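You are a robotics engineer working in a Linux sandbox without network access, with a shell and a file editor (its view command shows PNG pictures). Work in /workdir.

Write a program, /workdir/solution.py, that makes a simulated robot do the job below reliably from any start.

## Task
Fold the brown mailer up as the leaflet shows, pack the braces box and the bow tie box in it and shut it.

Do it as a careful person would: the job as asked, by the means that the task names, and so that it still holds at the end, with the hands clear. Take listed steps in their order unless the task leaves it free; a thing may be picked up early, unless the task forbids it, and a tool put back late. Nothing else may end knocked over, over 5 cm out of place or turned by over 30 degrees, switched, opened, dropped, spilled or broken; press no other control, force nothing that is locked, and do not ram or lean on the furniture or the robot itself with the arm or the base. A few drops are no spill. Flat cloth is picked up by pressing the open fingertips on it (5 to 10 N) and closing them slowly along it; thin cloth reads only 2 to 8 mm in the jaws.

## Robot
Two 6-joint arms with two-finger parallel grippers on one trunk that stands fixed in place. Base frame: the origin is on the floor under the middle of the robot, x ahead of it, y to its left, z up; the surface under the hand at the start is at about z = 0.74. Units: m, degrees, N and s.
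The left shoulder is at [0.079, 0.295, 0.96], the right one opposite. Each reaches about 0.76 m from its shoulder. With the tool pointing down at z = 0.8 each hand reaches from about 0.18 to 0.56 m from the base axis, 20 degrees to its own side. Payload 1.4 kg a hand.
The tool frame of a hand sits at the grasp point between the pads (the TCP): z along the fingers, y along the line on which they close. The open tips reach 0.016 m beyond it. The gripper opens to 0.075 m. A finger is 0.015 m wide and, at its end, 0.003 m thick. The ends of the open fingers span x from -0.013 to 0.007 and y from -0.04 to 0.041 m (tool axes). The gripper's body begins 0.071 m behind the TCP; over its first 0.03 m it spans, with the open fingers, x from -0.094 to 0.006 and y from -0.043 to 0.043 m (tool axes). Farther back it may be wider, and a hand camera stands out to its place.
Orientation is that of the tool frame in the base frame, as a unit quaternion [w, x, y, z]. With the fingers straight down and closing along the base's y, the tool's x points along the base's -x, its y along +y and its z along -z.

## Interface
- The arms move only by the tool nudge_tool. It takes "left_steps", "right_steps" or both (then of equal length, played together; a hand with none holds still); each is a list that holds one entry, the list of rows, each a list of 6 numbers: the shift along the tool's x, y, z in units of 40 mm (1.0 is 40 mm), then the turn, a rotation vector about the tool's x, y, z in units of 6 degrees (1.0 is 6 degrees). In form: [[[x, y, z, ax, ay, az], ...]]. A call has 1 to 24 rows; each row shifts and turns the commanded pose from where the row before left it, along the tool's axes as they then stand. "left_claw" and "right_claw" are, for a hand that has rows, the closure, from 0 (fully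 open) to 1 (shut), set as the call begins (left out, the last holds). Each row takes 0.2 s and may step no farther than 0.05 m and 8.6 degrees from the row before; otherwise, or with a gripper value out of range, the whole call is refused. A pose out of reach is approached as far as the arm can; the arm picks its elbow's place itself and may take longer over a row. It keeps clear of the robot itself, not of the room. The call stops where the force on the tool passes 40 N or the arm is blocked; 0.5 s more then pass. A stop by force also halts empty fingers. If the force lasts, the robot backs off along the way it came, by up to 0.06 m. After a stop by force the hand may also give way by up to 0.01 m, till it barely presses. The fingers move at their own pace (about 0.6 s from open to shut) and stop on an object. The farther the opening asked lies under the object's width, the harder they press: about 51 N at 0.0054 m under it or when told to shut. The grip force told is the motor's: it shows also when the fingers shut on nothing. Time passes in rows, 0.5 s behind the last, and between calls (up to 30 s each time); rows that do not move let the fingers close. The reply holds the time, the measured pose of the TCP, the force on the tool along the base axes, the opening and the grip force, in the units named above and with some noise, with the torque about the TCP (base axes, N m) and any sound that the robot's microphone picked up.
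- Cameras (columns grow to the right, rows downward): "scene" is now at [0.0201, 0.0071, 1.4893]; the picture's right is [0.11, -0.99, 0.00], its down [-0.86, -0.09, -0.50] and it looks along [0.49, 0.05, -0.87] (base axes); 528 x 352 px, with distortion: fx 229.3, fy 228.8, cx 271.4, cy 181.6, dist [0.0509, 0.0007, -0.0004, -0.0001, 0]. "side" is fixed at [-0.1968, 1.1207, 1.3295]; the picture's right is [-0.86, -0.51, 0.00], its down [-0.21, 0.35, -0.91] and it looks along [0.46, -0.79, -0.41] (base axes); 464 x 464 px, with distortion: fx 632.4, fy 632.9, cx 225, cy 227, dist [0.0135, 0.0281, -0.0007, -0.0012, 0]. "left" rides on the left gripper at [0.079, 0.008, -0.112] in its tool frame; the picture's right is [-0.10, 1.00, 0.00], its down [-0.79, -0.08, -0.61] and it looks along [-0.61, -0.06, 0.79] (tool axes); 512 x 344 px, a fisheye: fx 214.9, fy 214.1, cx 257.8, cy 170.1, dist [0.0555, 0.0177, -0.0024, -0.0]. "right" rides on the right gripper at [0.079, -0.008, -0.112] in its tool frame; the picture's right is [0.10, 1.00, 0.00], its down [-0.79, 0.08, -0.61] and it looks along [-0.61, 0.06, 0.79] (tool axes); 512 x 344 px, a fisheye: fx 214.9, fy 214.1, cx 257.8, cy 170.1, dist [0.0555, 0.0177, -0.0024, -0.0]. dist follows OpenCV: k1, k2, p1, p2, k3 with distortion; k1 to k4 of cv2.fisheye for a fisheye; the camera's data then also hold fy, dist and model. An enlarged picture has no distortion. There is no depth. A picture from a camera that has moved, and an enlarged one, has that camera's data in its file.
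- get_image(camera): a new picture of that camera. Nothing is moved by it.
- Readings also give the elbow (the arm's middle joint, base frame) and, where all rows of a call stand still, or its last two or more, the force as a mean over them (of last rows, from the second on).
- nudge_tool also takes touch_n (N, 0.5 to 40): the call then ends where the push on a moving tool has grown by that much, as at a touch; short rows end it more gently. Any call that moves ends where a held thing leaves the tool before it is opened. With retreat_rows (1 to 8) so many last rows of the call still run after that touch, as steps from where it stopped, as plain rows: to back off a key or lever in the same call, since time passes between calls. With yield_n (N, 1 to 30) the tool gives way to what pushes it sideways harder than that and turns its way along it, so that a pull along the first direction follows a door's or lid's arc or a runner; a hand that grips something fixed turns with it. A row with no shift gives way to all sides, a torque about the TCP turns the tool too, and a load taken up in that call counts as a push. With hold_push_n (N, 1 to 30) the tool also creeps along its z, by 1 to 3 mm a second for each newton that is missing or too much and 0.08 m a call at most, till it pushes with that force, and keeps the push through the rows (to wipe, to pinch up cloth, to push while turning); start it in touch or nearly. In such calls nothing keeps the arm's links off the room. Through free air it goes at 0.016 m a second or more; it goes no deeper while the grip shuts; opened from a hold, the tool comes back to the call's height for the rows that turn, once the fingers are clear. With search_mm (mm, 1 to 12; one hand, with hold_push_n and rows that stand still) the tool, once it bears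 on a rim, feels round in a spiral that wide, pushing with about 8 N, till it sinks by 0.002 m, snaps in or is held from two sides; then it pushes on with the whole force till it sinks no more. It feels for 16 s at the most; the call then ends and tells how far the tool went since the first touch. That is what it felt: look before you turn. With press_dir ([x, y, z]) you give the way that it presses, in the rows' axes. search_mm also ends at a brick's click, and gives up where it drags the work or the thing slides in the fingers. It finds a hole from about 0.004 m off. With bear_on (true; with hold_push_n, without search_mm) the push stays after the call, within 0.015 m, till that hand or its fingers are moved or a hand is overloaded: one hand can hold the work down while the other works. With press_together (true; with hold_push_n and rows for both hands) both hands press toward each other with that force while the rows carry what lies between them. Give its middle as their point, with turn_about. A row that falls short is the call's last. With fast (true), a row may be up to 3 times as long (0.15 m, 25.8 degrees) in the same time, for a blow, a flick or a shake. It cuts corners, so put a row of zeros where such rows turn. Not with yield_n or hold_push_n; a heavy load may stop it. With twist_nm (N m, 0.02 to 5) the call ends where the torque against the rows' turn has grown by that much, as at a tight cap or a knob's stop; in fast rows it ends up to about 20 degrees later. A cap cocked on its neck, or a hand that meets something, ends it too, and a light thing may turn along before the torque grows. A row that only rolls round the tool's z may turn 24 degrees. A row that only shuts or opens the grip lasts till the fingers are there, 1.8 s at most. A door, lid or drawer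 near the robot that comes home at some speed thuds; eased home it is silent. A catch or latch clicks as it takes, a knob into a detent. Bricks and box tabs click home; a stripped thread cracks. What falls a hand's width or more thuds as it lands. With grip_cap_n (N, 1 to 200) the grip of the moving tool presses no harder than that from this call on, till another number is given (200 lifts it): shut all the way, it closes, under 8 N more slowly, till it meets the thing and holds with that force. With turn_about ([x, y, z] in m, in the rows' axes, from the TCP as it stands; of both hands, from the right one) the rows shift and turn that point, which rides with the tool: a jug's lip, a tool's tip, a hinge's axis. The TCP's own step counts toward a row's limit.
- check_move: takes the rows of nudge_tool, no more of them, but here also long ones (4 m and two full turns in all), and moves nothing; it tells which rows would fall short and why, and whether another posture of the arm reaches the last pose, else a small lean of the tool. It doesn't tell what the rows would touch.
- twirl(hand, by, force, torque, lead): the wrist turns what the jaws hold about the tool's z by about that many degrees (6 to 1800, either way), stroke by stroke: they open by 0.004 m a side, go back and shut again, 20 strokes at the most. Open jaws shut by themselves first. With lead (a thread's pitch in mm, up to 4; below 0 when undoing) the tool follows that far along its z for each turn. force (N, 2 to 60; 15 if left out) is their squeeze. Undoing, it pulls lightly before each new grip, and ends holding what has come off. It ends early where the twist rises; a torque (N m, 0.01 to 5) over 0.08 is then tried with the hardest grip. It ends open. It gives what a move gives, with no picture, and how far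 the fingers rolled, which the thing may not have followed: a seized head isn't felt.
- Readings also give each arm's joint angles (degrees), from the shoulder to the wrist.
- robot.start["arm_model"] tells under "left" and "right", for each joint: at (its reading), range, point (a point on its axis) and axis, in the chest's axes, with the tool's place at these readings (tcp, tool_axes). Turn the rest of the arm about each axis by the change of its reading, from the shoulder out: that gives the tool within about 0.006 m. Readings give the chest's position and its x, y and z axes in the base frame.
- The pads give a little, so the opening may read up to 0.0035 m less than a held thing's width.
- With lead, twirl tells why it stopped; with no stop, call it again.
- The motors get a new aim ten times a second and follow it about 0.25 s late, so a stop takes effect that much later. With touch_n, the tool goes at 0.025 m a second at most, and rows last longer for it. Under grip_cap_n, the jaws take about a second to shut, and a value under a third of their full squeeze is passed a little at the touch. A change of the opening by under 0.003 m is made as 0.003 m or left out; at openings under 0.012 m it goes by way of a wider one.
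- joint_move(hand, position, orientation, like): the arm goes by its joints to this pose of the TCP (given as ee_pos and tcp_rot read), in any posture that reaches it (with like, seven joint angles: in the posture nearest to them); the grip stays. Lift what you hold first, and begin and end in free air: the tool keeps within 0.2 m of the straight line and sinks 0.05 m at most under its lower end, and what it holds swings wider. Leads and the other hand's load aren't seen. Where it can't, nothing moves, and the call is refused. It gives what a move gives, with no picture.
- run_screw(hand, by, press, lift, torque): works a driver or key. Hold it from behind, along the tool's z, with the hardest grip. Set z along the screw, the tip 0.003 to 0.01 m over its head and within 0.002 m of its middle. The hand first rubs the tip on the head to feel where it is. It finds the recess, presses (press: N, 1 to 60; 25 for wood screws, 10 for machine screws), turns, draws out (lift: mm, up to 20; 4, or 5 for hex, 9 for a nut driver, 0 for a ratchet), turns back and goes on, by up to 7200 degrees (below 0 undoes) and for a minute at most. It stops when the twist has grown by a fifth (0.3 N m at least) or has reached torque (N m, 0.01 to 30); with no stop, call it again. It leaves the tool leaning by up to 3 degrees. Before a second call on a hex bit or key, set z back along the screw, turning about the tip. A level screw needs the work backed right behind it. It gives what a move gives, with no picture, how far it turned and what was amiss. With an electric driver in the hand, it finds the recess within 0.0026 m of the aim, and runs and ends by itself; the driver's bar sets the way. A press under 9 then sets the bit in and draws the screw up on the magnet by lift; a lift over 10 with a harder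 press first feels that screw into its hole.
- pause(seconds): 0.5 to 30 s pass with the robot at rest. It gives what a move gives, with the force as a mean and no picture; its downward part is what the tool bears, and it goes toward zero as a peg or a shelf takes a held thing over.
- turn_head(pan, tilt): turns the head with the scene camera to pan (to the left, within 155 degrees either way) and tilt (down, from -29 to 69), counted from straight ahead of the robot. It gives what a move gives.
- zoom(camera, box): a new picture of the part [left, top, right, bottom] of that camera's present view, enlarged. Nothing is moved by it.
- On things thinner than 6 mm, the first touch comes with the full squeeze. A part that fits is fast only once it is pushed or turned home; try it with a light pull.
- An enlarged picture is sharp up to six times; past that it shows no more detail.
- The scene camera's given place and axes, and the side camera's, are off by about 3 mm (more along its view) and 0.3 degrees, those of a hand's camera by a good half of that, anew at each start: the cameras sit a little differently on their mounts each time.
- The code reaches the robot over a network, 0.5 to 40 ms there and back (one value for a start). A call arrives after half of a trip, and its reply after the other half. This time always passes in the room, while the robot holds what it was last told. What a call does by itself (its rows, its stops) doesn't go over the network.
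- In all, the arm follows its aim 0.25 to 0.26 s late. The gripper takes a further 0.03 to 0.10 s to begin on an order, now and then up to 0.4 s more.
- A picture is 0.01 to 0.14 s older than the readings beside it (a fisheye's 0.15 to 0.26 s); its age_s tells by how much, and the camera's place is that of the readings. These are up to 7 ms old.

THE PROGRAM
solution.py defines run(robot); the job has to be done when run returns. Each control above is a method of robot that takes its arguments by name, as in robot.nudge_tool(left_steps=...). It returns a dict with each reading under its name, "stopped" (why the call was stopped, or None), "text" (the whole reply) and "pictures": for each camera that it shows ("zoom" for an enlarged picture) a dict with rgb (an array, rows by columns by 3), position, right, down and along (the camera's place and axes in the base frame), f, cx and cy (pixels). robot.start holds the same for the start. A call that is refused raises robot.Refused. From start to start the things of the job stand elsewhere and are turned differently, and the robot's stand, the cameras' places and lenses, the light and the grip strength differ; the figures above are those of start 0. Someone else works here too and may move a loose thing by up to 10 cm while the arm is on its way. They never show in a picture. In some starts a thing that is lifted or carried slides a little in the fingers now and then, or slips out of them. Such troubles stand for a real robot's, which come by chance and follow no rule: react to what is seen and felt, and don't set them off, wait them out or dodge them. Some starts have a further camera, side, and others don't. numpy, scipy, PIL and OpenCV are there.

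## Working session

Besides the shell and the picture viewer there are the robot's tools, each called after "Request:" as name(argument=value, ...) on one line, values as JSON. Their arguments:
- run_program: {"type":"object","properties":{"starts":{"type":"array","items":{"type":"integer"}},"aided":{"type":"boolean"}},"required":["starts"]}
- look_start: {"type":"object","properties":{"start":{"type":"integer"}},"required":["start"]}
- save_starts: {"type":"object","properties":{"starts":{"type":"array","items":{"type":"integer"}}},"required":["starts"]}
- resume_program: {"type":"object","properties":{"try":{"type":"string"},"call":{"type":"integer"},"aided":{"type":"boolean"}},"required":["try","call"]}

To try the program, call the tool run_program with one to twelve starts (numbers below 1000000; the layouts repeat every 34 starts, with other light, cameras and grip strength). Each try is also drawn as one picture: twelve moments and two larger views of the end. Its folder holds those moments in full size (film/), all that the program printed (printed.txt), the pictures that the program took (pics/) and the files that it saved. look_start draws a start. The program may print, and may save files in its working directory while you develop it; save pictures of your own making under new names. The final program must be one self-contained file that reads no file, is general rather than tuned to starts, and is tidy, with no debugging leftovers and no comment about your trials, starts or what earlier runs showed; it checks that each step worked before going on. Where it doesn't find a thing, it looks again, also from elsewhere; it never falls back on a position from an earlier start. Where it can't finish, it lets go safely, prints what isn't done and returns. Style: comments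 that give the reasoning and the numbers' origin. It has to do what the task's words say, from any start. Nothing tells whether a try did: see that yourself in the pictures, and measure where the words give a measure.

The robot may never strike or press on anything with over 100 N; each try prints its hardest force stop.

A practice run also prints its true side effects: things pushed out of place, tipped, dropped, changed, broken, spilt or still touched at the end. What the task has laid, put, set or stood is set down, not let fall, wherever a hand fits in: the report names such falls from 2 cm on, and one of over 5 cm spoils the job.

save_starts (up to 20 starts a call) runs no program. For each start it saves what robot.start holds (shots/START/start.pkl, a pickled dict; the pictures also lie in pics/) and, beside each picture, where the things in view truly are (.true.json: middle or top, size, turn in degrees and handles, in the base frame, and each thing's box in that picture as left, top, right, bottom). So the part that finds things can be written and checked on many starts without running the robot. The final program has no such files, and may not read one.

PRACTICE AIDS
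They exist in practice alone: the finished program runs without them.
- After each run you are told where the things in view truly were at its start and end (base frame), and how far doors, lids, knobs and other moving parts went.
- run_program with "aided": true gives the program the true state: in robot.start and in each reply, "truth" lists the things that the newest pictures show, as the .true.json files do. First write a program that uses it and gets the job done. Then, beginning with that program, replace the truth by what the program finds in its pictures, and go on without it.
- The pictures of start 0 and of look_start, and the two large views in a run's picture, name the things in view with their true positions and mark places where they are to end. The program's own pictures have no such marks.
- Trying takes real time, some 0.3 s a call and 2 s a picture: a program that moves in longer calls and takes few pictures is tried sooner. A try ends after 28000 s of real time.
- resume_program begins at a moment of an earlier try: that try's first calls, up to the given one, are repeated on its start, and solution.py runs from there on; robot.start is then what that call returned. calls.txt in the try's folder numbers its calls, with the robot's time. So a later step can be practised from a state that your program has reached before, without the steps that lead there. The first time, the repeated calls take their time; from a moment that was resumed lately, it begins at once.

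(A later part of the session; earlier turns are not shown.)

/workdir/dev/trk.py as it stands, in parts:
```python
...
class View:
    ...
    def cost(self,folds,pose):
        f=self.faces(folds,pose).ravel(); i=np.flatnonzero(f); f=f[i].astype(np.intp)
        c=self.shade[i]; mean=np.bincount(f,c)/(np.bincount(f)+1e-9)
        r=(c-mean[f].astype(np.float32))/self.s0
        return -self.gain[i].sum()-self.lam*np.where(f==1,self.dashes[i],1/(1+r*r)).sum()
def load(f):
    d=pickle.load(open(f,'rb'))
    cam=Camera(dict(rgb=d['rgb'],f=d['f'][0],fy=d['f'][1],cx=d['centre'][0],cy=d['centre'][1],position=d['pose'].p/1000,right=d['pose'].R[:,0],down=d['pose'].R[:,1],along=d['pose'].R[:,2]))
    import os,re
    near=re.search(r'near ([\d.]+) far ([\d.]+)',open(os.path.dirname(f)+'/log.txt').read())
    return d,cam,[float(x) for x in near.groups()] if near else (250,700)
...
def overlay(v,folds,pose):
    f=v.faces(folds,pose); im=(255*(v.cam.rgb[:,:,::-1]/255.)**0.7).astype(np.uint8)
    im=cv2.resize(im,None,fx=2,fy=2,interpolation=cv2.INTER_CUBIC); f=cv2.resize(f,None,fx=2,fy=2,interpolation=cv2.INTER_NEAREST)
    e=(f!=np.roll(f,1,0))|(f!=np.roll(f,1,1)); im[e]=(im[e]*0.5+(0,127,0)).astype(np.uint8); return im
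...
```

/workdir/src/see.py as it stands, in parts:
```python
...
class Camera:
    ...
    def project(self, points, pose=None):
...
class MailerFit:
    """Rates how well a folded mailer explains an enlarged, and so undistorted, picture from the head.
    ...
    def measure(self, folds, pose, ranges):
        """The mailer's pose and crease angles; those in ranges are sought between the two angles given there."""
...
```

```bash
cd /workdir; for s in 3 9 19; do echo "##### $s"; awk '/== recal/{p=1} p' runs/086_start$s/log.txt | grep -v 'hold \[\|lifted\|pinched 2\|start_wall:\|shift:' | cut -c1-170; done
```

```text
##### 3
== recal call 150 t 137
   ~~ 170 nudge_tool [ 1. -4.  0.] -1.0 bend:99/achieve:90/cock_side:72/hold:15
  track [375.1  13.5 -88. ] [383,15,1 y-88 t0]  rt=30/31
== cock call 181 t 193
   ~~ 186 nudge_tool [1. 5. 0.] 0.0 bend:99/achieve:89/bring:121/pinch_side:59
  track [371.9   9.2 -90. ] [380,11,1 y-90 t0]  
  tipped [350,11,50 y-90 t61] F=61 B=-0 lid=0 ro=0 rt=35 ri=3
  track [368.6  12.9 -89.3] [377,15,1 y-89 t0]  F=25/25
== start_front call 215 t 246
  track [371.7   4.8 -90.1] [380,6,1 y-90 t0]  
  tipped [412,7,51 y-89 t63] F=25 B=63 lid=0 ro=2 rt=33 ri=2
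  track [372.9   7.6 -89.7] [381,9,1 y-89 t0]  B=26/27 rt=31/30
== start_back call 249 t 297
  bent [66.1  8.8 22.8] [ 2.6 -0.1 17. ] [380,9,0 y-89 t0] B=154 lid=2 lw=0 rw=-1 rbe=-50 ro=-0
  track [372.    8.2 -89.5] [380,9,1 y-89 t0]  B=95/92 lid=-4/1 lbe=-25/-25 rbe=-26/-27
== back call 265 t 347
   ~~ 269 nudge_tool [ 0.  5. -1.] 0.0 bend:99/achieve:89/bring:121/pinch_side:59
  track [441.    7.9 -89.9] [449,10,1 y-90 t0]  
  bent [ 63.2 -28.4  20.9] [-11.8   6.5  28.6] [450,9,0 y-90 t0] F=144 lfe=-13 rfe=-22
  track [442.4   7.6 -90.4] [450,10,0 y-90 t0]  F=83/86 lfe=-1/-1 rfe=-9/-10
== front call 292 t 407
  bent [450,10,0 y-90 t0] lfe=144 F=78 B=91
  track [443.8   7.9 -90.4] [451,10,0 y-90 t0]  lfe=86/85 F=75/78
== ear_left_front call 306 t 441
  bent [451,10,0 y-90 t0] rfe=148 F=75 B=91
  pushed [451,10,0 y-90 t0] F=92 B=91
  track [443.    7.5 -90.5] [451,10,0 y-90 t0]  rfe=91/88 F=85/86
== ear_right_front call 326 t 485
  track [373.5   5.9 -89.8] [381,7,1 y-89 t0]  
  bent [381,7,0 y-89 t0] lbe=142 F=86 B=79
  track [373.4   5.5 -89.6] [381,7,0 y-89 t0]  lbe=84/84 B=82/79
== ear_left_back call 354 t 536
  bent [381,7,0 y-89 t0] rbe=141 F=86 B=75
  pushed [381,8,0 y-89 t0] F=86 B=92
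  track [374.8   5.4 -89.7] [383,7,0 y-89 t0]  rbe=86/83 B=96/92
== ear_right_back call 374 t 580
   >> 383 stopped in row 1 (left hand): the force on the tool passed its limit a []
  raised [385,6,1 y-89 t0] ro=77 rt=18 ri=-2 rfe=88 rbe=88 F=86 B=88
  let go [385,6,0 y-89 t0] ro=41 rt=30 ri=1 rfe=88 rbe=83 F=86 B=88
  rolled [385,6,0 y-89 t0] ro=89 rt=98 ri=58 rfe=89 rbe=89 F=86 B=86
   ~~ 403 nudge_tool [3. 5. 1.] -1.0 achieve:90/fold_side:270/lock_side:251
  pressed 4 9.9 [85.8 32.4 19.7] [-4.2  0.2 10.2] ro=89.9 rt=69.3 ri=109.5 [392,11,1 y-89 t0] F=86 B=86 0
  pressed 10 9.9 [86.  30.3 16.7] [-1.3  1.  10.7] ro=89.9 rt=69.3 ri=109.5 [392,11,1 y-89 t0] F=86 B=86 0
  pressed 16 9.9 [87.5 26.8 12.3] [-0.3  1.5 16.7] ro=89.9 rt=69.3 ri=109.5 [392,11,2 y-90 t1] F=86 B=86 0
  pressed 22 9.8 [86.6 24.3  9.4] [ 2.6  0.8 21.3] ro=89.9 rt=69.4 ri=109.5 [392,11,2 y-89 t1] F=86 B=86 0
   >> 413  ['heard: click, click']
  pressed 14 9.3 [88.5 24.9 10.9] [ 2.9  2.2 14.7] ro=89.6 rt=83.7 ri=96.7 [390,10,2 y-89 t1] F=87 B=87 2
   ~~ 414 nudge_tool [-6. -6.  0.] 0.0 achieve:90/fold_side:270/lock_side:260
  track [378.2   3.2 -88.7] [384,5,0 y-89 t0]  ro=90/90 rt=83/84 ri=87/96
== side_right call 419 t 647
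  grip 8.6 [ 91.2 -18.   18.9] [383,5,1 y-88 t0] 
  raised [385,3,0 y-89 t0] lo=73 lt=11 li=10 lfe=88 lbe=88 F=88 B=88
  let go [384,2,1 y-89 t0] lo=38 lt=1 li=1 lfe=85 lbe=84 F=88 B=88
  rolled [384,2,0 y-89 t0] lo=89 lt=98 li=58 lfe=89 lbe=89 F=88 B=88
   ~~ 460 nudge_tool [ 5. -1.  0.] 0.0 achieve:90/fold_side:270/lock_side:258
  pressed 4 10.2 [85.8 33.  20.5] [-3.4  0.2 13.1] lo=89.9 lt=69.5 li=108.9 [395,2,0 y-88 t0] F=88 B=88 0
  pressed 10 10.2 [86.3 31.3 18.1] [-1.3 -0.9 13.4] lo=89.9 lt=69.5 li=108.9 [395,2,1 y-88 t0] F=88 B=88 0
  pressed 16 10.1 [86.7 27.5 14.3] [ 4.1 -1.6 12. ] lo=89.9 lt=69.5 li=109.0 [395,2,1 y-88 t0] F=88 B=88 0
  pressed 22 10.0 [87.1 26.1 11.8] [ 3.1 -1.4 22.1] lo=89.9 lt=69.5 li=109.0 [395,2,1 y-88 t0] F=88 B=88 0
  pressed 14 10.0 [86.7 28.7 14.4] [-0.4 -0.1 17.9] lo=89.9 lt=69.5 li=109.0 [395,2,1 y-88 t0] F=88 B=88 0
  pressed 14 13.9 [85.3 27.8 13.7] [ 0.  -0.1 19.7] lo=89.8 lt=70.0 li=108.6 [395,2,2 y-88 t1] F=88 B=88 0
   ~~ 466 nudge_tool [-6.  5. -2.] 0.0 achieve:90/fold_side:270/lock_side:260
  pressed 4 8.6 [89.6 29.4 17.7] [-5.7  2.  16.9] lo=90.0 lt=70.3 li=109.8 [393,5,1 y-88 t0] F=88 B=88 0
  pressed 10 8.6 [89.8 29.4 16.2] [-7.2  1.6 21.9] lo=90.0 lt=70.6 li=109.6 [394,5,1 y-88 t0] F=88 B=88 0
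  pressed 16 8.6 [90.2 27.8 14.7] [-6.   1.  23.6] lo=90.0 lt=70.8 li=109.4 [394,5,1 y-88 t0] F=88 B=88 0
  pressed 22 8.6 [92.8 24.7 10.3] [-4.9  0.  23.2] lo=90.0 lt=71.1 li=109.0 [394,5,1 y-88 t0] F=88 B=88 0
  pressed 14 8.6 [90.1 28.4 14.6] [-7.   1.4 25.1] lo=90.0 lt=71.4 li=108.8 [395,5,1 y-88 t0] F=88 B=88 0
   ~~ 474 nudge_tool [-2.  0.  4.] -1.0 achieve:90/fold_side:270/lock_side:258
   >> 474  ['heard: click, click']
  pressed 14 13.6 [88.6 26.1 11.8] [ 1.5  0.5 18.9] lo=89.6 lt=92.1 li=88.3 [393,5,5 y-89 t3] F=89 B=89 2
   ~~ 475 nudge_tool [-5.  4. -5.] 0.0 achieve:90/fold_side:270/lock_side:260
  track [383.7   7.1 -90.4] [388,9,0 y-89 t0]  lo=90/90 lt=80/91 li=90/88
== side_left call 480 t 739
  grip 8.7 [ 91.6 -18.5  38.5] [387,10,1 y-90 t0] 
  pushed [388,11,3 y-89 t2] B=89 lid=-2 tuck=-0 rw=128
   42 41.7 [ 58.6  57.  110.3] [388,11,3 y-89 t1] B=89 lid=-2 tuck=-0 rw=135
   29 28.7 [ 55.6  55.3 109.1] [388,11,2 y-89 t1] B=89 lid=-3 tuck=-0 rw=143
   14 13.899999999999999 [ 50.7  53.7 109.1] [389,11,3 y-89 t1] B=89 lid=-3 tuck=-0 rw=158
  bent [389,11,2 y-89 t1] B=89 lid=-2 tuck=-0 rw=158
  track [382.1   9.3 -90.5] [388,11,0 y-90 t0]  rw=104/94 lid=-9/-2
== wing_right call 500 t 776
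  grip 8.7 [ 91.  -18.2  37.8] [388,11,1 y-90 t0] 
  pushed [390,9,3 y-91 t2] B=89 lid=-3 tuck=-0 lw=126
   42 41.9 [ 59.6  62.4 109.9] [390,9,3 y-91 t1] B=89 lid=-3 tuck=-0 lw=132
   29 28.9 [ 55.4  58.9 109.8] [391,9,3 y-91 t1] B=89 lid=-3 tuck=-0 lw=140
   14 14.0 [ 51.2  58.8 109. ] [391,9,3 y-91 t1] B=89 lid=-3 tuck=-0 lw=157
  bent [391,8,3 y-91 t1] B=89 lid=-3 tuck=-0 lw=156
  track [383.2   6.5 -91.2] [390,8,0 y-91 t0]  lw=94/92 lid=-10/-1
== wing_left call 521 t 813
  grip 8.7 [ 90.5 -19.   38.3] [391,8,1 y-91 t0] 
  bent [391,9,1 y-90 t1] B=86 lid=-77 tuck=146 rw=94 lw=92
  bent [391,9,1 y-90 t0] B=86 lid=-76 tuck=146 rw=94 lw=92
  track [385.8   7.2 -90.6] [392,9,0 y-90 t0]  tuck=109/86 lid=-46/-45 lw=113/92 rw=111/94
== tuck call 540 t 850
  goods braces box 0.92 [ 305.8 -413.7  740. ] 174
  goods braces box 0.75 [ 301.5 -415.9  740. ] 174
  gap 51.7
  down True right 51.7 [-0.5  1.   9.5] [392,9,0 y-91 t0]  [0.396, 0.009, 0.753] 3
  track [388.4   8.4 -92. ] [394,10,0 y-92 t0]  
  packed [394,10,0 y-92 t0]  [0.397, 0.009, 0.752] 0 -91.0
== pack1 call 556 t 878
  goods bow tie box 0.72 [430.3 369.6 740. ] 3
  goods bow tie box 0.59 [426.2 370.6 740. ] 1
  gap 53.900000000000006
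  down True left 53.8 [ 1.9  0.9 28.2] [394,10,0 y-92 t0]  [0.398, 0.013, 0.771] 3
  track [387.6   8.4 -92. ] [394,10,0 y-92 t0]  
  packed [394,10,0 y-92 t0]  [0.398, 0.013, 0.77] 0 -92.0
== pack2 call 571 t 905
  over [394,10,0 y-92 t0] B=89 lid=49 tuck=86 rw=94 lw=91 F=90 [2.3 1.4 2.8]
   50 [392,9,0 y-93 t0] B=89 lid=53 tuck=94 rw=94 lw=91 F=90 [0.9 1.1 2.3] 57 [10.5  4.1  4.2]
   50 [392,9,0 y-93 t0] B=91 lid=51 tuck=122 rw=94 lw=91 F=90 [-1.9 -1.2  2.3] 44 [6.1 5.4 5. ]
   59 [392,9,0 y-93 t0] B=90 lid=57 tuck=134 rw=94 lw=91 F=90 [-3.3 -0.9  7.1] 44 [0.9 4.5 3.3]
   68 [393,9,0 y-93 t0] B=88 lid=58 tuck=136 rw=94 lw=91 F=90 [-4.3 -2.6  8.3] 48 [-7.6  1.5 -1.8]
   73 [393,10,0 y-93 t0] B=91 lid=54 tuck=133 rw=94 lw=91 F=90 [-3.3 -3.   7.8] 54 [-11.8  -2.4  -1.9]
   77 [392,10,0 y-93 t0] B=91 lid=58 tuck=120 rw=94 lw=91 F=90 [ 0.1 -3.3  4.3] 66 [-11.1  -3.7  -0.9]
   82 [392,10,0 y-93 t0] B=91 lid=62 tuck=108 rw=94 lw=91 F=90 [5.  0.8 5.1] 75 [-11.8  -3.8  -1.2]
   ~~ 589 nudge_tool [-4.  1.  0.] 0.0 close_lid:56/release:19/withdraw:155
   ~~ 593 nudge_tool [-4. -3. -1.] -1.0 close_lid:60/withdraw:155
  track [382.6   7.4 -94.2] [382,8,0 y-94 t0]  
  end [382,8,0 y-94 t0] B=91 lid=46 tuck=86 rw=93 lw=91 F=90
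== close call 597 t 944
##### 9
== recal call 178 t 180
   ~~ 198 nudge_tool [ 1. -4.  0.] 0.0 bend:99/achieve:90/cock_side:72/hold:15
  track [337.2   0.8 -93.2] [338,2,1 y-93 t0]  rt=27/29
== cock call 209 t 237
  tipped [308,4,50 y-93 t62] F=61 B=-0 lid=-0 ro=0 rt=35 ri=4
  track [333.4   2.9 -92.2] [334,4,0 y-92 t0]  F=25/25
== start_front call 230 t 275
  tipped [366,3,51 y-91 t63] F=26 B=63 lid=0 ro=0 rt=34 ri=3
  track [334.3   5.3 -91.9] [334,7,1 y-92 t0]  B=26/26 rt=28/29
== start_back call 251 t 313
  bent [66.3 11.7 22.3] [ 1.3 -0.8 16.1] [334,7,0 y-92 t0] B=154 lid=2 lw=0 rw=0 rbe=-50 ro=-0
  track [332.8   6.  -91.8] [334,7,1 y-92 t0]  B=95/92 lid=-4/1 lbe=-25/-25 rbe=-25/-26
== back call 267 t 363
  track [444.1   2.9 -90.2] [445,5,0 y-90 t0]  
  bent [ 65.1 -22.8  22.9] [-9.6  5.8 27. ] [446,5,0 y-90 t0] F=146 lfe=-19 rfe=-28
  track [445.3   3.4 -90.4] [446,5,0 y-90 t0]  F=84/87 lfe=-6/-8 rfe=-12/-13
== front call 294 t 424
  bent [446,5,0 y-90 t0] lfe=149 F=79 B=90
  track [445.2   3.  -90.5] [446,5,0 y-90 t0]  lfe=90/88 F=78/79
== ear_left_front call 308 t 458
  bent [446,5,0 y-90 t0] rfe=149 F=77 B=90
  pushed [446,5,0 y-90 t0] F=92 B=90
  track [446.1   2.6 -90.3] [447,5,0 y-90 t0]  rfe=90/88 F=84/88
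== ear_right_front call 328 t 502
  track [375.6   5.6 -90.4] [375,7,0 y-90 t0]  
  bent [375,7,0 y-90 t0] lbe=145 F=87 B=78
  track [375.5   5.6 -90.4] [376,7,0 y-90 t0]  lbe=85/85 B=81/78
== ear_left_back call 356 t 554
  bent [376,7,0 y-90 t0] rbe=142 F=87 B=74
  pushed [376,7,0 y-90 t0] F=87 B=92
  track [375.8   5.4 -90.5] [376,7,0 y-90 t0]  rbe=86/84 B=95/92
== ear_right_back call 376 t 598
  raised [377,7,0 y-90 t0] ro=72 rt=23 ri=-2 rfe=88 rbe=88 F=87 B=88
  let go [377,7,0 y-90 t0] ro=38 rt=29 ri=1 rfe=88 rbe=84 F=87 B=88
  rolled [378,7,0 y-90 t0] ro=89 rt=98 ri=58 rfe=89 rbe=89 F=87 B=87
   ~~ 402 nudge_tool [ 1.  5. -1.] 0.0 achieve:90/fold_side:270/lock_side:251
   ~~ 408 nudge_tool [8. 1. 1.] -1.0 achieve:90/fold_side:270/lock_side:258
  pressed 4 8.7 [83.2 38.  26. ] [-4.8 -1.9 17.9] ro=89.9 rt=71.2 ri=108.9 [390,15,3 y-91 t2] F=87 B=87 0
  pressed 10 8.7 [84.2 37.  24.2] [-4.9 -0.1 20.9] ro=89.9 rt=71.6 ri=108.5 [391,15,3 y-91 t2] F=87 B=87 0
  pressed 16 8.7 [86.3 34.5 21. ] [-5.1 -0.3 22.6] ro=89.9 rt=72.2 ri=107.9 [391,15,3 y-91 t2] F=87 B=87 0
  pressed 22 8.7 [86.6 31.9 17.4] [ 2.7  1.8 22.1] ro=89.9 rt=72.9 ri=107.3 [391,15,4 y-91 t2] F=87 B=87 0
  pressed 14 8.7 [85.5 34.9 21.7] [-2.7 -1.2 21.8] ro=89.8 rt=73.4 ri=106.8 [391,15,3 y-91 t2] F=87 B=87 0
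  pressed 14 13.8 [87.6 27.  13.2] [-1.  -1.  20.7] ro=89.8 rt=70.2 ri=108.1 [390,12,1 y-92 t0] F=87 B=87 0
   ~~ 414 nudge_tool [-5. -5. -1.] 0.0 achieve:90/fold_side:270/lock_side:260
   ~~ 417 nudge_tool [6. 3. 0.] 0.0 achieve:90/fold_side:270/lock_side:258
  pressed 4 9.0 [88.9 30.7 17.9] [-2.1 -0.3 11.7] ro=89.9 rt=71.1 ri=109.0 [389,9,1 y-91 t0] F=87 B=87 0
  pressed 10 9.0 [89.4 29.  16.1] [-1.  -0.6 17.7] ro=89.9 rt=71.7 ri=108.5 [389,9,1 y-91 t0] F=87 B=87 0
  pressed 16 9.0 [90.9 27.1 13.9] [-3.6  0.4 19.5] ro=89.9 rt=72.5 ri=107.7 [389,9,1 y-91 t0] F=87 B=87 0
  pressed 22 9.0 [92.3 24.7 10. ] [-1.4  0.1 22.8] ro=89.8 rt=76.8 ri=103.5 [389,9,1 y-91 t0] F=87 B=87 0
  pressed 14 9.0 [90.3 27.4 13.8] [-0.4  0.  18. ] ro=89.7 rt=78.4 ri=102.0 [389,9,1 y-91 t0] F=87 B=87 0
   >> 422  ['heard: click, click']
  pressed 14 13.8 [87.9 25.6 12. ] [ 2.4  1.1 14.9] ro=89.6 rt=90.4 ri=90.0 [388,9,4 y-90 t2] F=87 B=87 2
   ~~ 423 nudge_tool [-5. -4. -4.] 0.0 achieve:90/fold_side:270/lock_side:260
  track [385.1   3.5 -89.7] [383,5,0 y-90 t0]  ro=90/90 rt=82/89 ri=89/90
== side_right call 428 t 674
  grip 8.7 [ 91.9 -17.5  18.5] [383,4,1 y-90 t0] 
  raised [385,3,2 y-91 t1] lo=76 lt=8 li=7 lfe=88 lbe=88 F=88 B=88
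  let go [384,3,1 y-90 t0] lo=40 lt=1 li=0 lfe=88 lbe=86 F=88 B=88
  rolled [384,3,0 y-90 t0] lo=90 lt=99 li=58 lfe=90 lbe=90 F=88 B=88
   ~~ 463 nudge_tool [ 5. -8.  2.] 1.0 achieve:90/fold_side:270/lock_side:251
   ~~ 464 nudge_tool [-1.  5. -2.] 0.0 achieve:90/fold_side:270/lock_side:251
  pressed 4 14.1 [81.7 35.5 23.9] [-5.5  0.7 14.1] lo=89.3 lt=73.7 li=98.5 [393,-2,0 y-89 t0] F=88 B=88 0
  pressed 10 14.1 [82.3 34.  21. ] [-1.7  0.3 15.4] lo=89.3 lt=73.6 li=98.7 [393,-2,0 y-89 t0] F=88 B=88 0
  pressed 16 14.4 [83.9 31.5 16.9] [ 0.   0.5 17.2] lo=89.3 lt=73.5 li=98.8 [393,-2,0 y-89 t0] F=88 B=88 0
  pressed 22 14.4 [83.3 29.4 14.4] [ 4.1 -2.4 16.8] lo=89.3 lt=73.4 li=99.0 [393,-2,0 y-89 t0] F=88 B=88 0
  pressed 14 14.1 [83.3 31.3 16.1] [ 3.6 -1.3  9.6] lo=89.3 lt=73.2 li=99.3 [393,-2,0 y-89 t0] F=88 B=88 0
   ~~ 474 nudge_tool [-3.  2.  6.] 1.0 achieve:90/fold_side:270/lock_side:258
   >> 474  ['heard: click, click']
  pressed 14 13.5 [86.2 26.1 11.5] [ 1.6 -1.  15.1] lo=89.6 lt=91.8 li=88.6 [390,0,6 y-88 t3] F=89 B=89 2
   ~~ 475 nudge_tool [-6.  7. -6.] -1.0 achieve:90/fold_side:270/lock_side:260
  track [389.1   5.7 -90.1] [384,7,0 y-89 t0]  lo=90/90 lt=81/91 li=90/88
== side_left call 480 t 755
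  grip 8.7 [ 91.3 -17.6  39.1] [384,8,1 y-89 t0] 
  pushed [385,9,4 y-89 t2] B=89 lid=-3 tuck=0 rw=127
   42 41.7 [ 58.7  57.  109.2] [386,9,3 y-89 t2] B=89 lid=-2 tuck=0 rw=133
   29 28.8 [ 54.8  54.6 108.9] [386,9,3 y-89 t2] B=89 lid=-3 tuck=0 rw=142
   14 13.799999999999999 [ 49.8  53.5 108.4] [386,9,3 y-88 t2] B=89 lid=-3 tuck=0 rw=158
  bent [386,9,3 y-88 t2] B=89 lid=-3 tuck=0 rw=158
  track [385.8   7.3 -90. ] [385,9,0 y-89 t0]  rw=95/94 lid=-9/-1
== wing_right call 500 t 792
  grip 8.7 [ 90.6 -18.   38.8] [385,8,0 y-89 t0] 
  pushed [387,7,3 y-91 t1] B=89 lid=-3 tuck=0 lw=127
   42 42.0 [ 58.4  60.5 111.1] [387,7,2 y-91 t1] B=89 lid=-3 tuck=0 lw=132
   29 28.8 [ 54.5  58.4 109.9] [387,7,2 y-91 t1] B=89 lid=-3 tuck=0 lw=142
   14 14.1 [ 50.3  57.7 109.2] [387,7,2 y-91 t1] B=89 lid=-3 tuck=0 lw=158
  bent [387,6,2 y-91 t1] B=89 lid=-3 tuck=0 lw=158
  track [387.4   5.4 -90.6] [387,7,0 y-90 t0]  lw=122/93 lid=-9/-1
== wing_left call 521 t 829
  grip 8.7 [ 92.3 -17.9  38.6] [387,8,1 y-90 t0] 
  bent [388,8,1 y-90 t0] B=86 lid=-75 tuck=144 rw=94 lw=93
  bent [388,8,1 y-90 t0] B=86 lid=-75 tuck=144 rw=94 lw=93
  track [389.1   6.2 -90.2] [389,8,0 y-90 t0]  tuck=107/85 lid=-44/-44 lw=116/93 rw=109/94
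== tuck call 540 t 866
  goods braces box 0.92 [ 339.5 -376.9  740. ] 1
  goods braces box 0.72 [ 338.4 -378.2  740. ] 0
  gap 51.6
  down True right 51.6 [ 3.4 -0.6  9.9] [389,8,0 y-90 t0]  [0.389, 0.004, 0.754] 4
  track [389.8   6.3 -90.3] [389,8,0 y-90 t0]  
  packed [389,8,0 y-90 t0]  [0.389, 0.004, 0.752] 0 -90.0
== pack1 call 556 t 895
  goods bow tie box 0.67 [370.7 370.1 740. ] 0
  goods bow tie box 0.62 [370.  370.6 740. ] 1
  gap 54.0
  down True left 53.699999999999996 [ 1.   0.2 27.3] [389,8,0 y-90 t0]  [0.392, 0.013, 0.772] 4
  track [389.5   6.1 -90.2] [389,8,0 y-90 t0]  
  packed [389,8,0 y-90 t0]  [0.393, 0.013, 0.77] 0 90.0
== pack2 call 571 t 921
  over [388,8,0 y-90 t0] B=89 lid=48 tuck=85 rw=94 lw=93 F=90 [3.  2.8 1.9]
   50 [388,8,0 y-90 t0] B=89 lid=53 tuck=93 rw=94 lw=93 F=90 [1.8 1.6 1.6] 58 [8.9 3.3 4.3]
   50 [388,8,0 y-91 t0] B=91 lid=54 tuck=122 rw=94 lw=93 F=90 [-1.7 -0.8  1.8] 42 [5.7 4.3 5.9]
   59 [388,8,0 y-91 t0] B=90 lid=60 tuck=130 rw=94 lw=93 F=90 [-6.1 -3.9  7.3] 43 [2.9 3.9 2.4]
   68 [388,8,0 y-91 t0] B=87 lid=65 tuck=129 rw=94 lw=93 F=90 [-8.1 -3.8 14.3] 47 [-1.1  3.2 -1.4]
   73 [388,8,0 y-90 t0] B=88 lid=64 tuck=124 rw=94 lw=93 F=90 [-5.  -4.  10.7] 55 [-8.2  1.6 -2.3]
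   77 [388,8,0 y-90 t0] B=90 lid=66 tuck=114 rw=94 lw=93 F=90 [-2.8 -3.5  6.6] 64 [-8.6 -1.7 -1.5]
   82 [388,8,0 y-90 t0] B=91 lid=72 tuck=102 rw=94 lw=93 F=90 [ 1.6 -3.1  5.1] 75 [-9.2 -2.9  0.4]
  track [388.8   6.5 -90.8] [386,8,0 y-90 t0]  
  end [386,8,0 y-90 t0] B=91 lid=91 tuck=88 rw=94 lw=93 F=89
== close call 597 t 958
##### 19
== recal call 188 t 196
   ~~ 208 nudge_tool [ 1. -5.  0.] 0.0 bend:99/achieve:90/cock_side:72/hold:15
  track [355.8  -6.5 -92.9] [353,-5,1 y-93 t0]  rt=28/29
== cock call 219 t 252
  tipped [323,-4,50 y-93 t61] F=61 B=-0 lid=-0 ro=1 rt=35 ri=3
  track [354.   -3.6 -92.5] [350,-2,0 y-92 t0]  F=25/25
== start_front call 240 t 291
  tipped [382,-3,51 y-92 t63] F=25 B=63 lid=0 ro=0 rt=34 ri=3
  track [355.3  -1.  -92.5] [352,1,0 y-92 t0]  B=25/26 rt=28/29
== start_back call 261 t 329
  bent [65.1 11.5 23.1] [ 0.6 -1.4 17.7] [351,1,0 y-92 t0] B=154 lid=2 lw=0 rw=0 rbe=-50 ro=-0
  track [354.6  -1.7 -92.2] [351,1,1 y-92 t0]  B=93/92 lid=-0/1 lbe=-25/-25 rbe=-25/-27
== back call 277 t 380
  track [441.7   5.2 -90.2] [438,7,0 y-90 t0]  
  bent [ 65.  -22.4  23.5] [-10.4   5.8  28.2] [439,7,0 y-90 t0] F=146 lfe=-19 rfe=-27
  track [443.3   4.9 -90.7] [440,7,0 y-90 t0]  F=85/87 lfe=-7/-8 rfe=-12/-13
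== front call 304 t 441
  bent [440,7,0 y-90 t0] lfe=152 F=80 B=91
  track [444.    5.2 -90.7] [441,7,0 y-90 t0]  lfe=91/90 F=78/79
== ear_left_front call 318 t 476
  bent [441,7,0 y-90 t0] rfe=151 F=76 B=90
  pushed [441,7,0 y-90 t0] F=92 B=90
  track [445.3   4.7 -90.6] [441,7,0 y-90 t0]  rfe=91/89 F=86/87
== ear_right_front call 338 t 520
   ~~ 343 nudge_tool [1. 4. 1.] 0.0 bend:99/achieve:89/bring:121/pinch_side:59
  track [372.7   5.9 -89.9] [368,8,0 y-90 t0]  
  bent [368,8,0 y-90 t0] lbe=143 F=87 B=78
  track [372.8   5.9 -90. ] [369,8,0 y-90 t0]  lbe=86/84 B=79/78
== ear_left_back call 366 t 572
  bent [369,8,0 y-90 t0] rbe=140 F=87 B=74
  pushed [369,8,0 y-90 t0] F=87 B=92
  track [374.1   5.6 -90.1] [370,8,0 y-90 t0]  rbe=85/82 B=93/92
== ear_right_back call 386 t 617
  raised [372,7,0 y-89 t0] ro=72 rt=23 ri=-2 rfe=89 rbe=87 F=87 B=87
  let go [372,7,0 y-89 t0] ro=38 rt=29 ri=1 rfe=89 rbe=82 F=87 B=87
  rolled [373,7,0 y-89 t0] ro=90 rt=98 ri=57 rfe=90 rbe=90 F=87 B=86
   ~~ 418 nudge_tool [8. 2. 0.] -1.0 achieve:90/fold_side:270/lock_side:258
  pressed 4 13.6 [81.7 37.2 24.8] [-3.6 -0.5 13.8] ro=89.3 rt=73.3 ri=99.1 [384,15,0 y-91 t0] F=87 B=86 0
  pressed 10 13.6 [82.4 35.6 22.5] [-1.8 -0.8 15.7] ro=89.3 rt=73.3 ri=99.3 [384,15,0 y-91 t0] F=87 B=86 0
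  pressed 16 13.6 [84.5 33.2 19.4] [ 0.3  0.8 15. ] ro=89.3 rt=73.2 ri=99.4 [384,15,0 y-91 t0] F=87 B=86 0
  pressed 22 13.9 [84.  31.5 16.4] [ 4.2  2.  17. ] ro=89.3 rt=73.1 ri=99.5 [384,15,0 y-91 t0] F=87 B=86 0
  pressed 14 13.9 [83.4 33.3 17.5] [ 2.   0.4 12.7] ro=89.3 rt=72.9 ri=99.8 [384,15,0 y-91 t0] F=87 B=86 0
   ~~ 423 nudge_tool [ 5. -4.  1.] -4.0 achieve:90/fold_side:270/lock_side:258
  pressed 14 15.4 [84.9 26.8 13.1] [ 3.3 -1.4 16.6] ro=90.4 rt=71.1 ri=101.7 [389,11,1 y-95 t0] F=87 B=86 0
   ~~ 424 nudge_tool [-9. -6.  1.] 2.0 achieve:90/fold_side:270/lock_side:260
   ~~ 426 pause [-4.  0.  1.] 1.0 achieve:90/fold_side:270/lock_side:254/wait:22
  pressed 4 9.0 [91.1 27.3 15.3] [-6.1 -2.1 17.5] ro=90.3 rt=72.7 ri=107.4 [378,6,0 y-90 t0] F=87 B=85 0
  pressed 10 9.0 [91.  26.2 14.5] [-1.8 -0.8 19.5] ro=90.3 rt=73.5 ri=106.6 [378,6,0 y-90 t0] F=87 B=85 0
  pressed 16 9.0 [93.5 23.5 10.7] [-3.1 -0.8 24.6] ro=90.0 rt=77.5 ri=102.8 [378,6,0 y-90 t0] F=87 B=85 0
  pressed 22 9.0 [95.6 21.6  8.1] [ 0.1  1.4 21.8] ro=89.8 rt=79.8 ri=100.5 [378,6,1 y-90 t0] F=87 B=85 0
   >> 431  ['heard: click, click']
  pressed 14 9.0 [92.2 25.  12.6] [-3.  -0.5 24.2] ro=90.0 rt=80.3 ri=100.1 [378,6,1 y-90 t0] F=87 B=87 2
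   ~~ 432 nudge_tool [-3. -1.  3.] 0.0 achieve:90/fold_side:270/lock_side:260
   ~~ 434 nudge_tool [ 0.  0. -4.] 0.0 achieve:90/fold_side:270/lock_side:265/let_go_wall:283
  track [381.1   2.9 -89.4] [375,5,0 y-90 t0]  ro=90/90 rt=83/80 ri=90/99
== side_right call 437 t 693
  grip 8.7 [ 92.5 -16.5  19.8] [376,4,1 y-89 t0] 
  raised [377,3,2 y-90 t1] lo=76 lt=8 li=7 lfe=89 lbe=88 F=88 B=88
  let go [377,3,1 y-90 t0] lo=40 lt=1 li=1 lfe=89 lbe=84 F=88 B=88
  rolled [377,3,0 y-90 t0] lo=90 lt=99 li=56 lfe=90 lbe=90 F=88 B=88
   ~~ 472 nudge_tool [ 3. -5.  1.] 0.0 achieve:90/fold_side:270/lock_side:251
   ~~ 478 nudge_tool [ 8. -2.  0.] 1.0 achieve:90/fold_side:270/lock_side:258
  pressed 4 14.2 [80.8 39.2 26.8] [-6.4  0.4 16.2] lo=89.2 lt=75.2 li=96.1 [391,-4,0 y-88 t0] F=88 B=88 0
  pressed 10 14.2 [81.1 37.5 24.5] [-1.1  0.6 15.8] lo=89.2 lt=75.0 li=96.3 [391,-4,0 y-88 t0] F=88 B=88 0
  pressed 16 14.5 [82.9 35.1 21.1] [ 1.7 -0.9 16.3] lo=89.2 lt=74.9 li=96.4 [391,-4,0 y-88 t0] F=88 B=88 0
  pressed 22 14.8 [81.8 32.9 17.6] [ 4.5 -1.3 16.3] lo=89.2 lt=74.8 li=96.7 [391,-4,0 y-88 t0] F=88 B=88 0
  pressed 14 14.8 [81.  34.  18.6] [ 2.5 -1.  11.3] lo=89.2 lt=74.6 li=96.9 [391,-4,0 y-88 t0] F=88 B=88 0
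  pressed 14 15.1 [82.1 33.2 17.4] [ 2.7 -2.1 10.7] lo=89.2 lt=74.5 li=97.1 [390,-3,0 y-88 t0] F=88 B=88 0
   ~~ 484 nudge_tool [-10.   8.   1.] 0.0 achieve:90/fold_side:270/lock_side:260
  pressed 4 14.8 [86.5 31.9 19.4] [-5.7  2.7 12.5] lo=89.3 lt=73.3 li=99.2 [383,3,0 y-89 t0] F=88 B=88 0
  pressed 10 14.8 [87.2 30.8 17.2] [-2.4  0.3 13.4] lo=89.3 lt=73.3 li=99.3 [383,3,0 y-89 t0] F=88 B=88 0
  pressed 16 14.8 [88.5 28.8 15.3] [-0.6 -0.4 16.3] lo=89.3 lt=73.2 li=99.4 [383,3,0 y-89 t0] F=88 B=88 0
  pressed 22 14.8 [89.1 25.5 11.6] [ 2.   0.7 21.8] lo=89.3 lt=73.2 li=99.5 [383,3,0 y-89 t0] F=88 B=88 0
  pressed 14 14.8 [86.8 28.7 15.2] [-0.5  0.2 19.2] lo=89.3 lt=73.1 li=99.6 [383,3,0 y-89 t0] F=88 B=88 0
  pressed 14 14.8 [86.8 28.8 15.3] [-1.   1.  18.7] lo=89.3 lt=73.1 li=99.7 [383,3,0 y-89 t0] F=88 B=88 0
   ~~ 493 nudge_tool [-5.  3.  0.] 0.0 achieve:90/fold_side:270/lock_side:260
   >> 497  ['heard: click, click']
  pressed 4 9.3 [89.3 29.9 17.7] [-2.6  0.3 10.9] lo=89.8 lt=80.8 li=99.5 [381,4,0 y-89 t0] F=89 B=89 2
   ~~ 498 nudge_tool [-6.  2.  3.] 0.0 achieve:90/fold_side:270/lock_side:260
  track [383.4   3.2 -89.7] [375,6,0 y-89 t0]  lo=91/90 lt=81/81 li=90/98
== side_left call 503 t 795
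  grip 8.7 [ 92.3 -16.8  38.9] [375,5,1 y-89 t0] 
  pushed [375,6,2 y-89 t1] B=89 lid=-3 tuck=0 rw=128
   42 41.8 [ 58.7  54.1 108.9] [376,6,2 y-89 t1] B=89 lid=-2 tuck=0 rw=134
   29 28.7 [ 54.8  52.1 108.7] [376,6,2 y-89 t1] B=89 lid=-3 tuck=0 rw=142
   14 13.899999999999999 [ 50.3  51.6 109. ] [376,6,2 y-89 t1] B=89 lid=-2 tuck=0 rw=159
  bent [376,6,2 y-89 t1] B=89 lid=-2 tuck=0 rw=159
  track [380.7   3.5 -89.9] [376,6,0 y-89 t0]  rw=96/94 lid=-7/-2
== wing_right call 523 t 832
  grip 8.7 [ 92.7 -17.6  39.3] [376,4,1 y-89 t0] 
  pushed [378,3,2 y-90 t1] B=89 lid=-3 tuck=0 lw=126
   42 41.8 [ 59.   58.9 110.7] [378,3,2 y-90 t1] B=89 lid=-2 tuck=0 lw=130
   29 29.0 [ 55.2  57.  110.3] [378,3,2 y-90 t1] B=89 lid=-3 tuck=0 lw=139
   14 13.899999999999999 [ 50.5  56.5 109.2] [378,3,2 y-90 t1] B=89 lid=-1 tuck=0 lw=158
  bent [379,3,2 y-90 t1] B=89 lid=-1 tuck=0 lw=158
  track [384.1   2.1 -90.7] [379,5,0 y-90 t0]  lw=119/93 lid=-6/-1
== wing_left call 544 t 870
  grip 8.7 [ 92.5 -17.2  39.2] [378,5,1 y-90 t0] 
  bent [379,5,1 y-90 t0] B=86 lid=-76 tuck=145 rw=94 lw=93
  bent [379,5,1 y-90 t0] B=86 lid=-76 tuck=145 rw=94 lw=93
  track [384.2   3.2 -90.9] [379,5,0 y-90 t0]  tuck=105/86 lid=-40/-45 lw=118/93 rw=110/94
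== tuck call 563 t 907
  goods braces box 0.94 [ 458.6 -377.   740. ] -1
  goods braces box 0.73 [ 457.3 -381.1  740. ] 179
  gap 51.6
  down True right 51.6 [1.8 0.7 9.5] [379,5,0 y-90 t0]  [0.38, 0.004, 0.754] 4
  track [384.5   3.4 -90.8] [379,5,0 y-90 t0]  
  packed [379,5,0 y-90 t0]  [0.381, 0.004, 0.752] 0 -91.0
== pack1 call 579 t 936
  goods bow tie box 0.66 [495.  369.2 740. ] 1
  goods bow tie box 0.61 [490.9 369.3 740. ] 180
  gap 53.6
  down True left 53.6 [ 1.3  0.7 27.2] [379,5,0 y-90 t0]  [0.381, 0.008, 0.772] 3
  track [384.6   3.  -90.7] [379,5,0 y-90 t0]  
  packed [379,5,0 y-90 t0]  [0.381, 0.008, 0.77] 0 89.0
== pack2 call 594 t 963
  over [379,5,0 y-90 t0] B=89 lid=48 tuck=86 rw=94 lw=93 F=90 [ 1.9 -0.9  1. ]
   50 [379,5,0 y-90 t0] B=89 lid=52 tuck=93 rw=94 lw=93 F=90 [0.5 0.9 1.6] 58 [7.7 2.7 3.4]
   50 [379,5,0 y-90 t0] B=91 lid=51 tuck=122 rw=94 lw=93 F=90 [-2.7 -1.7  1.7] 43 [3.8 3.3 3.7]
   59 [379,5,0 y-90 t0] B=91 lid=56 tuck=132 rw=94 lw=93 F=90 [-3.3 -2.   4.9] 43 [1.  3.4 1.3]
   68 [379,5,0 y-90 t0] B=90 lid=60 tuck=131 rw=94 lw=93 F=90 [-5.9 -2.8 11.3] 47 [-1.5  2.5 -2.1]
   73 [379,5,0 y-90 t0] B=90 lid=60 tuck=126 rw=94 lw=93 F=90 [-3.  -2.4  9.1] 54 [-9.2  1.2 -2.9]
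   77 [379,5,0 y-90 t0] B=91 lid=63 tuck=113 rw=94 lw=93 F=90 [-0.5 -1.6  5.8] 65 [-8.6 -1.6 -1.5]
   82 [379,5,0 y-90 t0] B=91 lid=69 tuck=104 rw=94 lw=93 F=90 [ 4.5 -0.6  4. ] 75 [-9.6 -2.3 -0.3]
  track [379.7   4.8 -90.6] [375,7,0 y-90 t0]  
  end [375,7,0 y-90 t0] B=91 lid=91 tuck=88 rw=94 lw=93 F=89
== close call 620 t 1001
```

```bash
cd /workdir; cat > dev/trk5.py <<'E'
from trk import *
ims=[]
for f in sys.argv[1:]:
    d,cam,near=load('runs/'+f); t=d['true']; A=d['angles']; v=MailerFit(cam,*near)
    if 'back' not in A: A['back']=89
    A={**d['folds'],**A}
    p,_=v.measure(A,d['box'],{}); print(f,p.p[:2]-d['box'].p[:2],round(v.cost(A,p)),round(v.cost(d['folds'],d['box'])),{k:round(a) for k,a in A.items() if k in('back','lid','tuck','left wing','right wing')})
    uv=cam.project(p*(0,30,70))[0]*2; sl=np.s_[max(0,int(uv[1])-210):int(uv[1])+170,int(uv[0])-200:int(uv[0])+200]
    raw=cv2.resize((255*(cam.rgb[:,:,::-1]/255.)**0.7).astype(np.uint8),None,fx=2,fy=2,interpolation=cv2.INTER_CUBIC)
    ims.append(np.vstack([cv2.resize(x[sl],(400,380)) for x in (raw,overlay(v,A,p),overlay(v,d['folds'],d['box']))]))
cv2.imwrite('v/m.png',np.hstack(ims))
E
python3 dev/trk5.py 086_start9/d_521.pkl 086_start9/d_540.pkl 086_start9/d_597.pkl 086_start3/d_597.pkl
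```

```text
086_start9/d_521.pkl [-2.9 -0.6] -29551 -30145 {'back': 89, 'lid': -1, 'right wing': 94, 'left wing': 93, 'tuck': 0}
086_start9/d_540.pkl [-3.9 -0.3] -23375 -28114 {'back': 89, 'lid': -44, 'right wing': 94, 'left wing': 93, 'tuck': 85}Traceback (most recent call last):
  File "/workdir/dev/trk5.py", line 4, in <module>
    d,cam,near=load('runs/'+f); t=d['true']; A=d['angles']; v=MailerFit(cam,*near)
               ~~~~^^^^^^^^^^^
  File "/workdir/dev/trk.py", line 43, in load
    d=pickle.load(open(f,'rb'))
                  ~~~~^^^^^^^^
FileNotFoundError: [Errno 2] No such file or directory: 'runs/086_start9/d_597.pkl'
```

View /workdir/v/m.png

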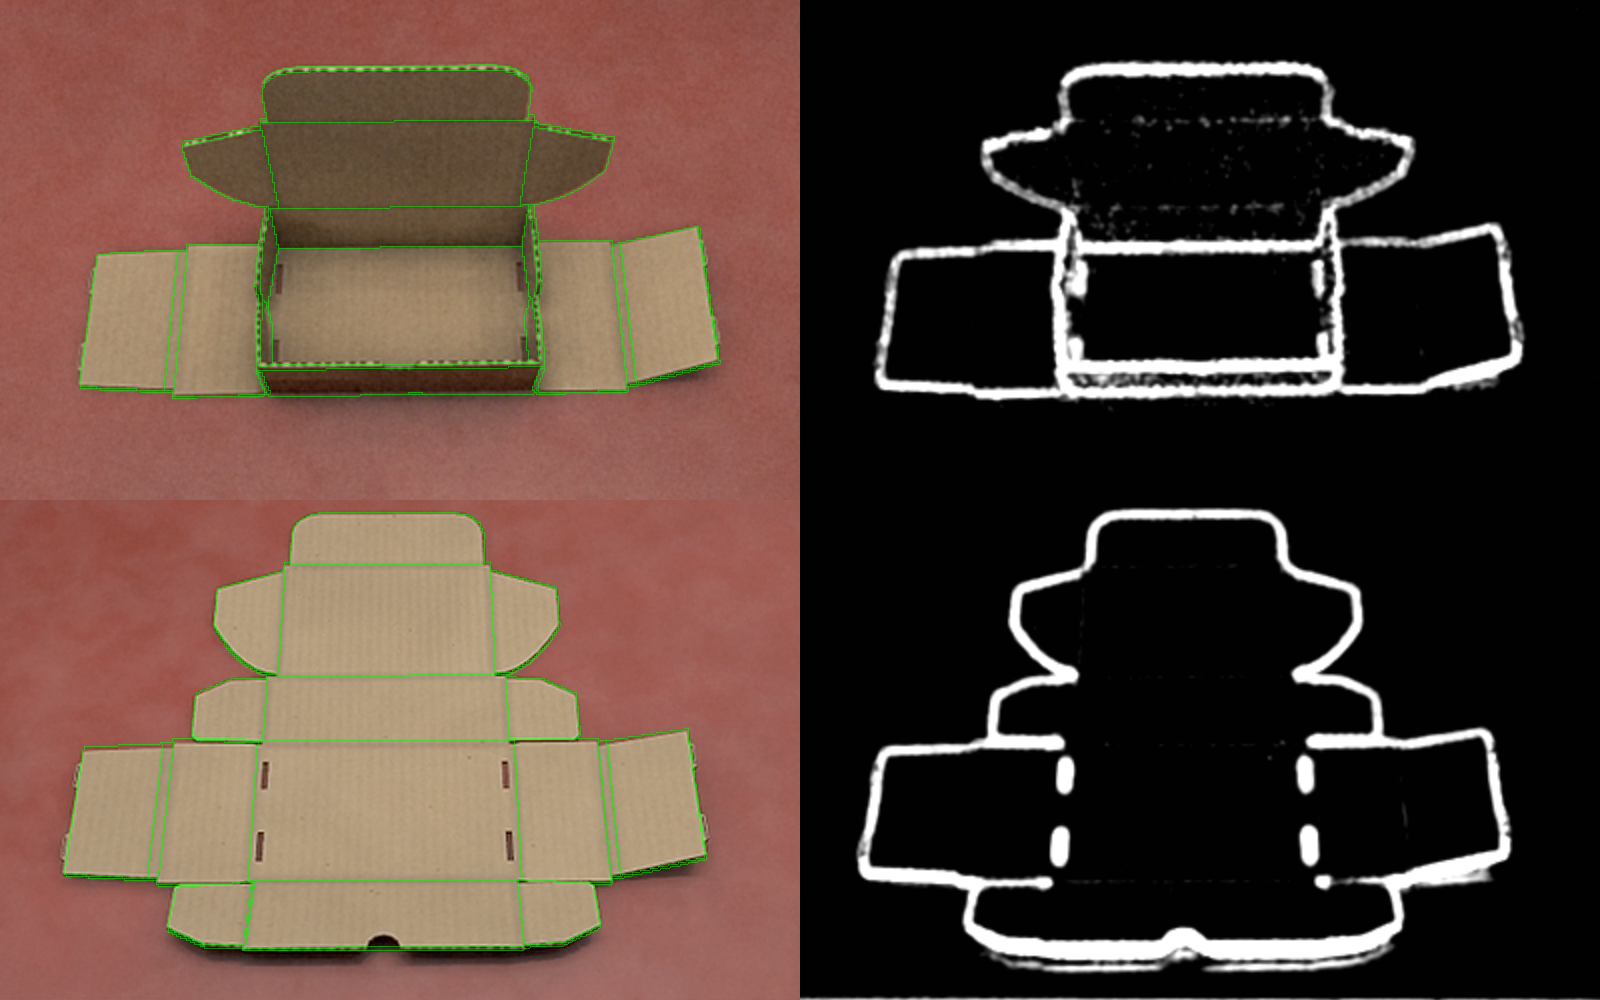

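```bash
cd /workdir; rm v/m.png; python3 dev/trk5.py 086_start9/d_521.pkl 086_start9/d_540.pkl 086_start9/d_595.pkl 086_start3/d_595.pkl
```

```text
086_start9/d_521.pkl [-2.9 -0.6] -29551 -30145 {'back': 89, 'lid': -1, 'right wing': 94, 'left wing': 93, 'tuck': 0}
086_start9/d_540.pkl [-3.9 -0.3] -23375 -28114 {'back': 89, 'lid': -44, 'right wing': 94, 'left wing': 93, 'tuck': 85}
086_start9/d_595.pkl [-3.5  0.2] -18313 -18399 {'back': 91, 'lid': 91, 'right wing': 94, 'left wing': 93, 'tuck': 88}
086_start3/d_595.pkl [-9.3 -0.2] -17418 -16082 {'back': 91, 'lid': 46, 'right wing': 93, 'left wing': 91, 'tuck': 86}
```

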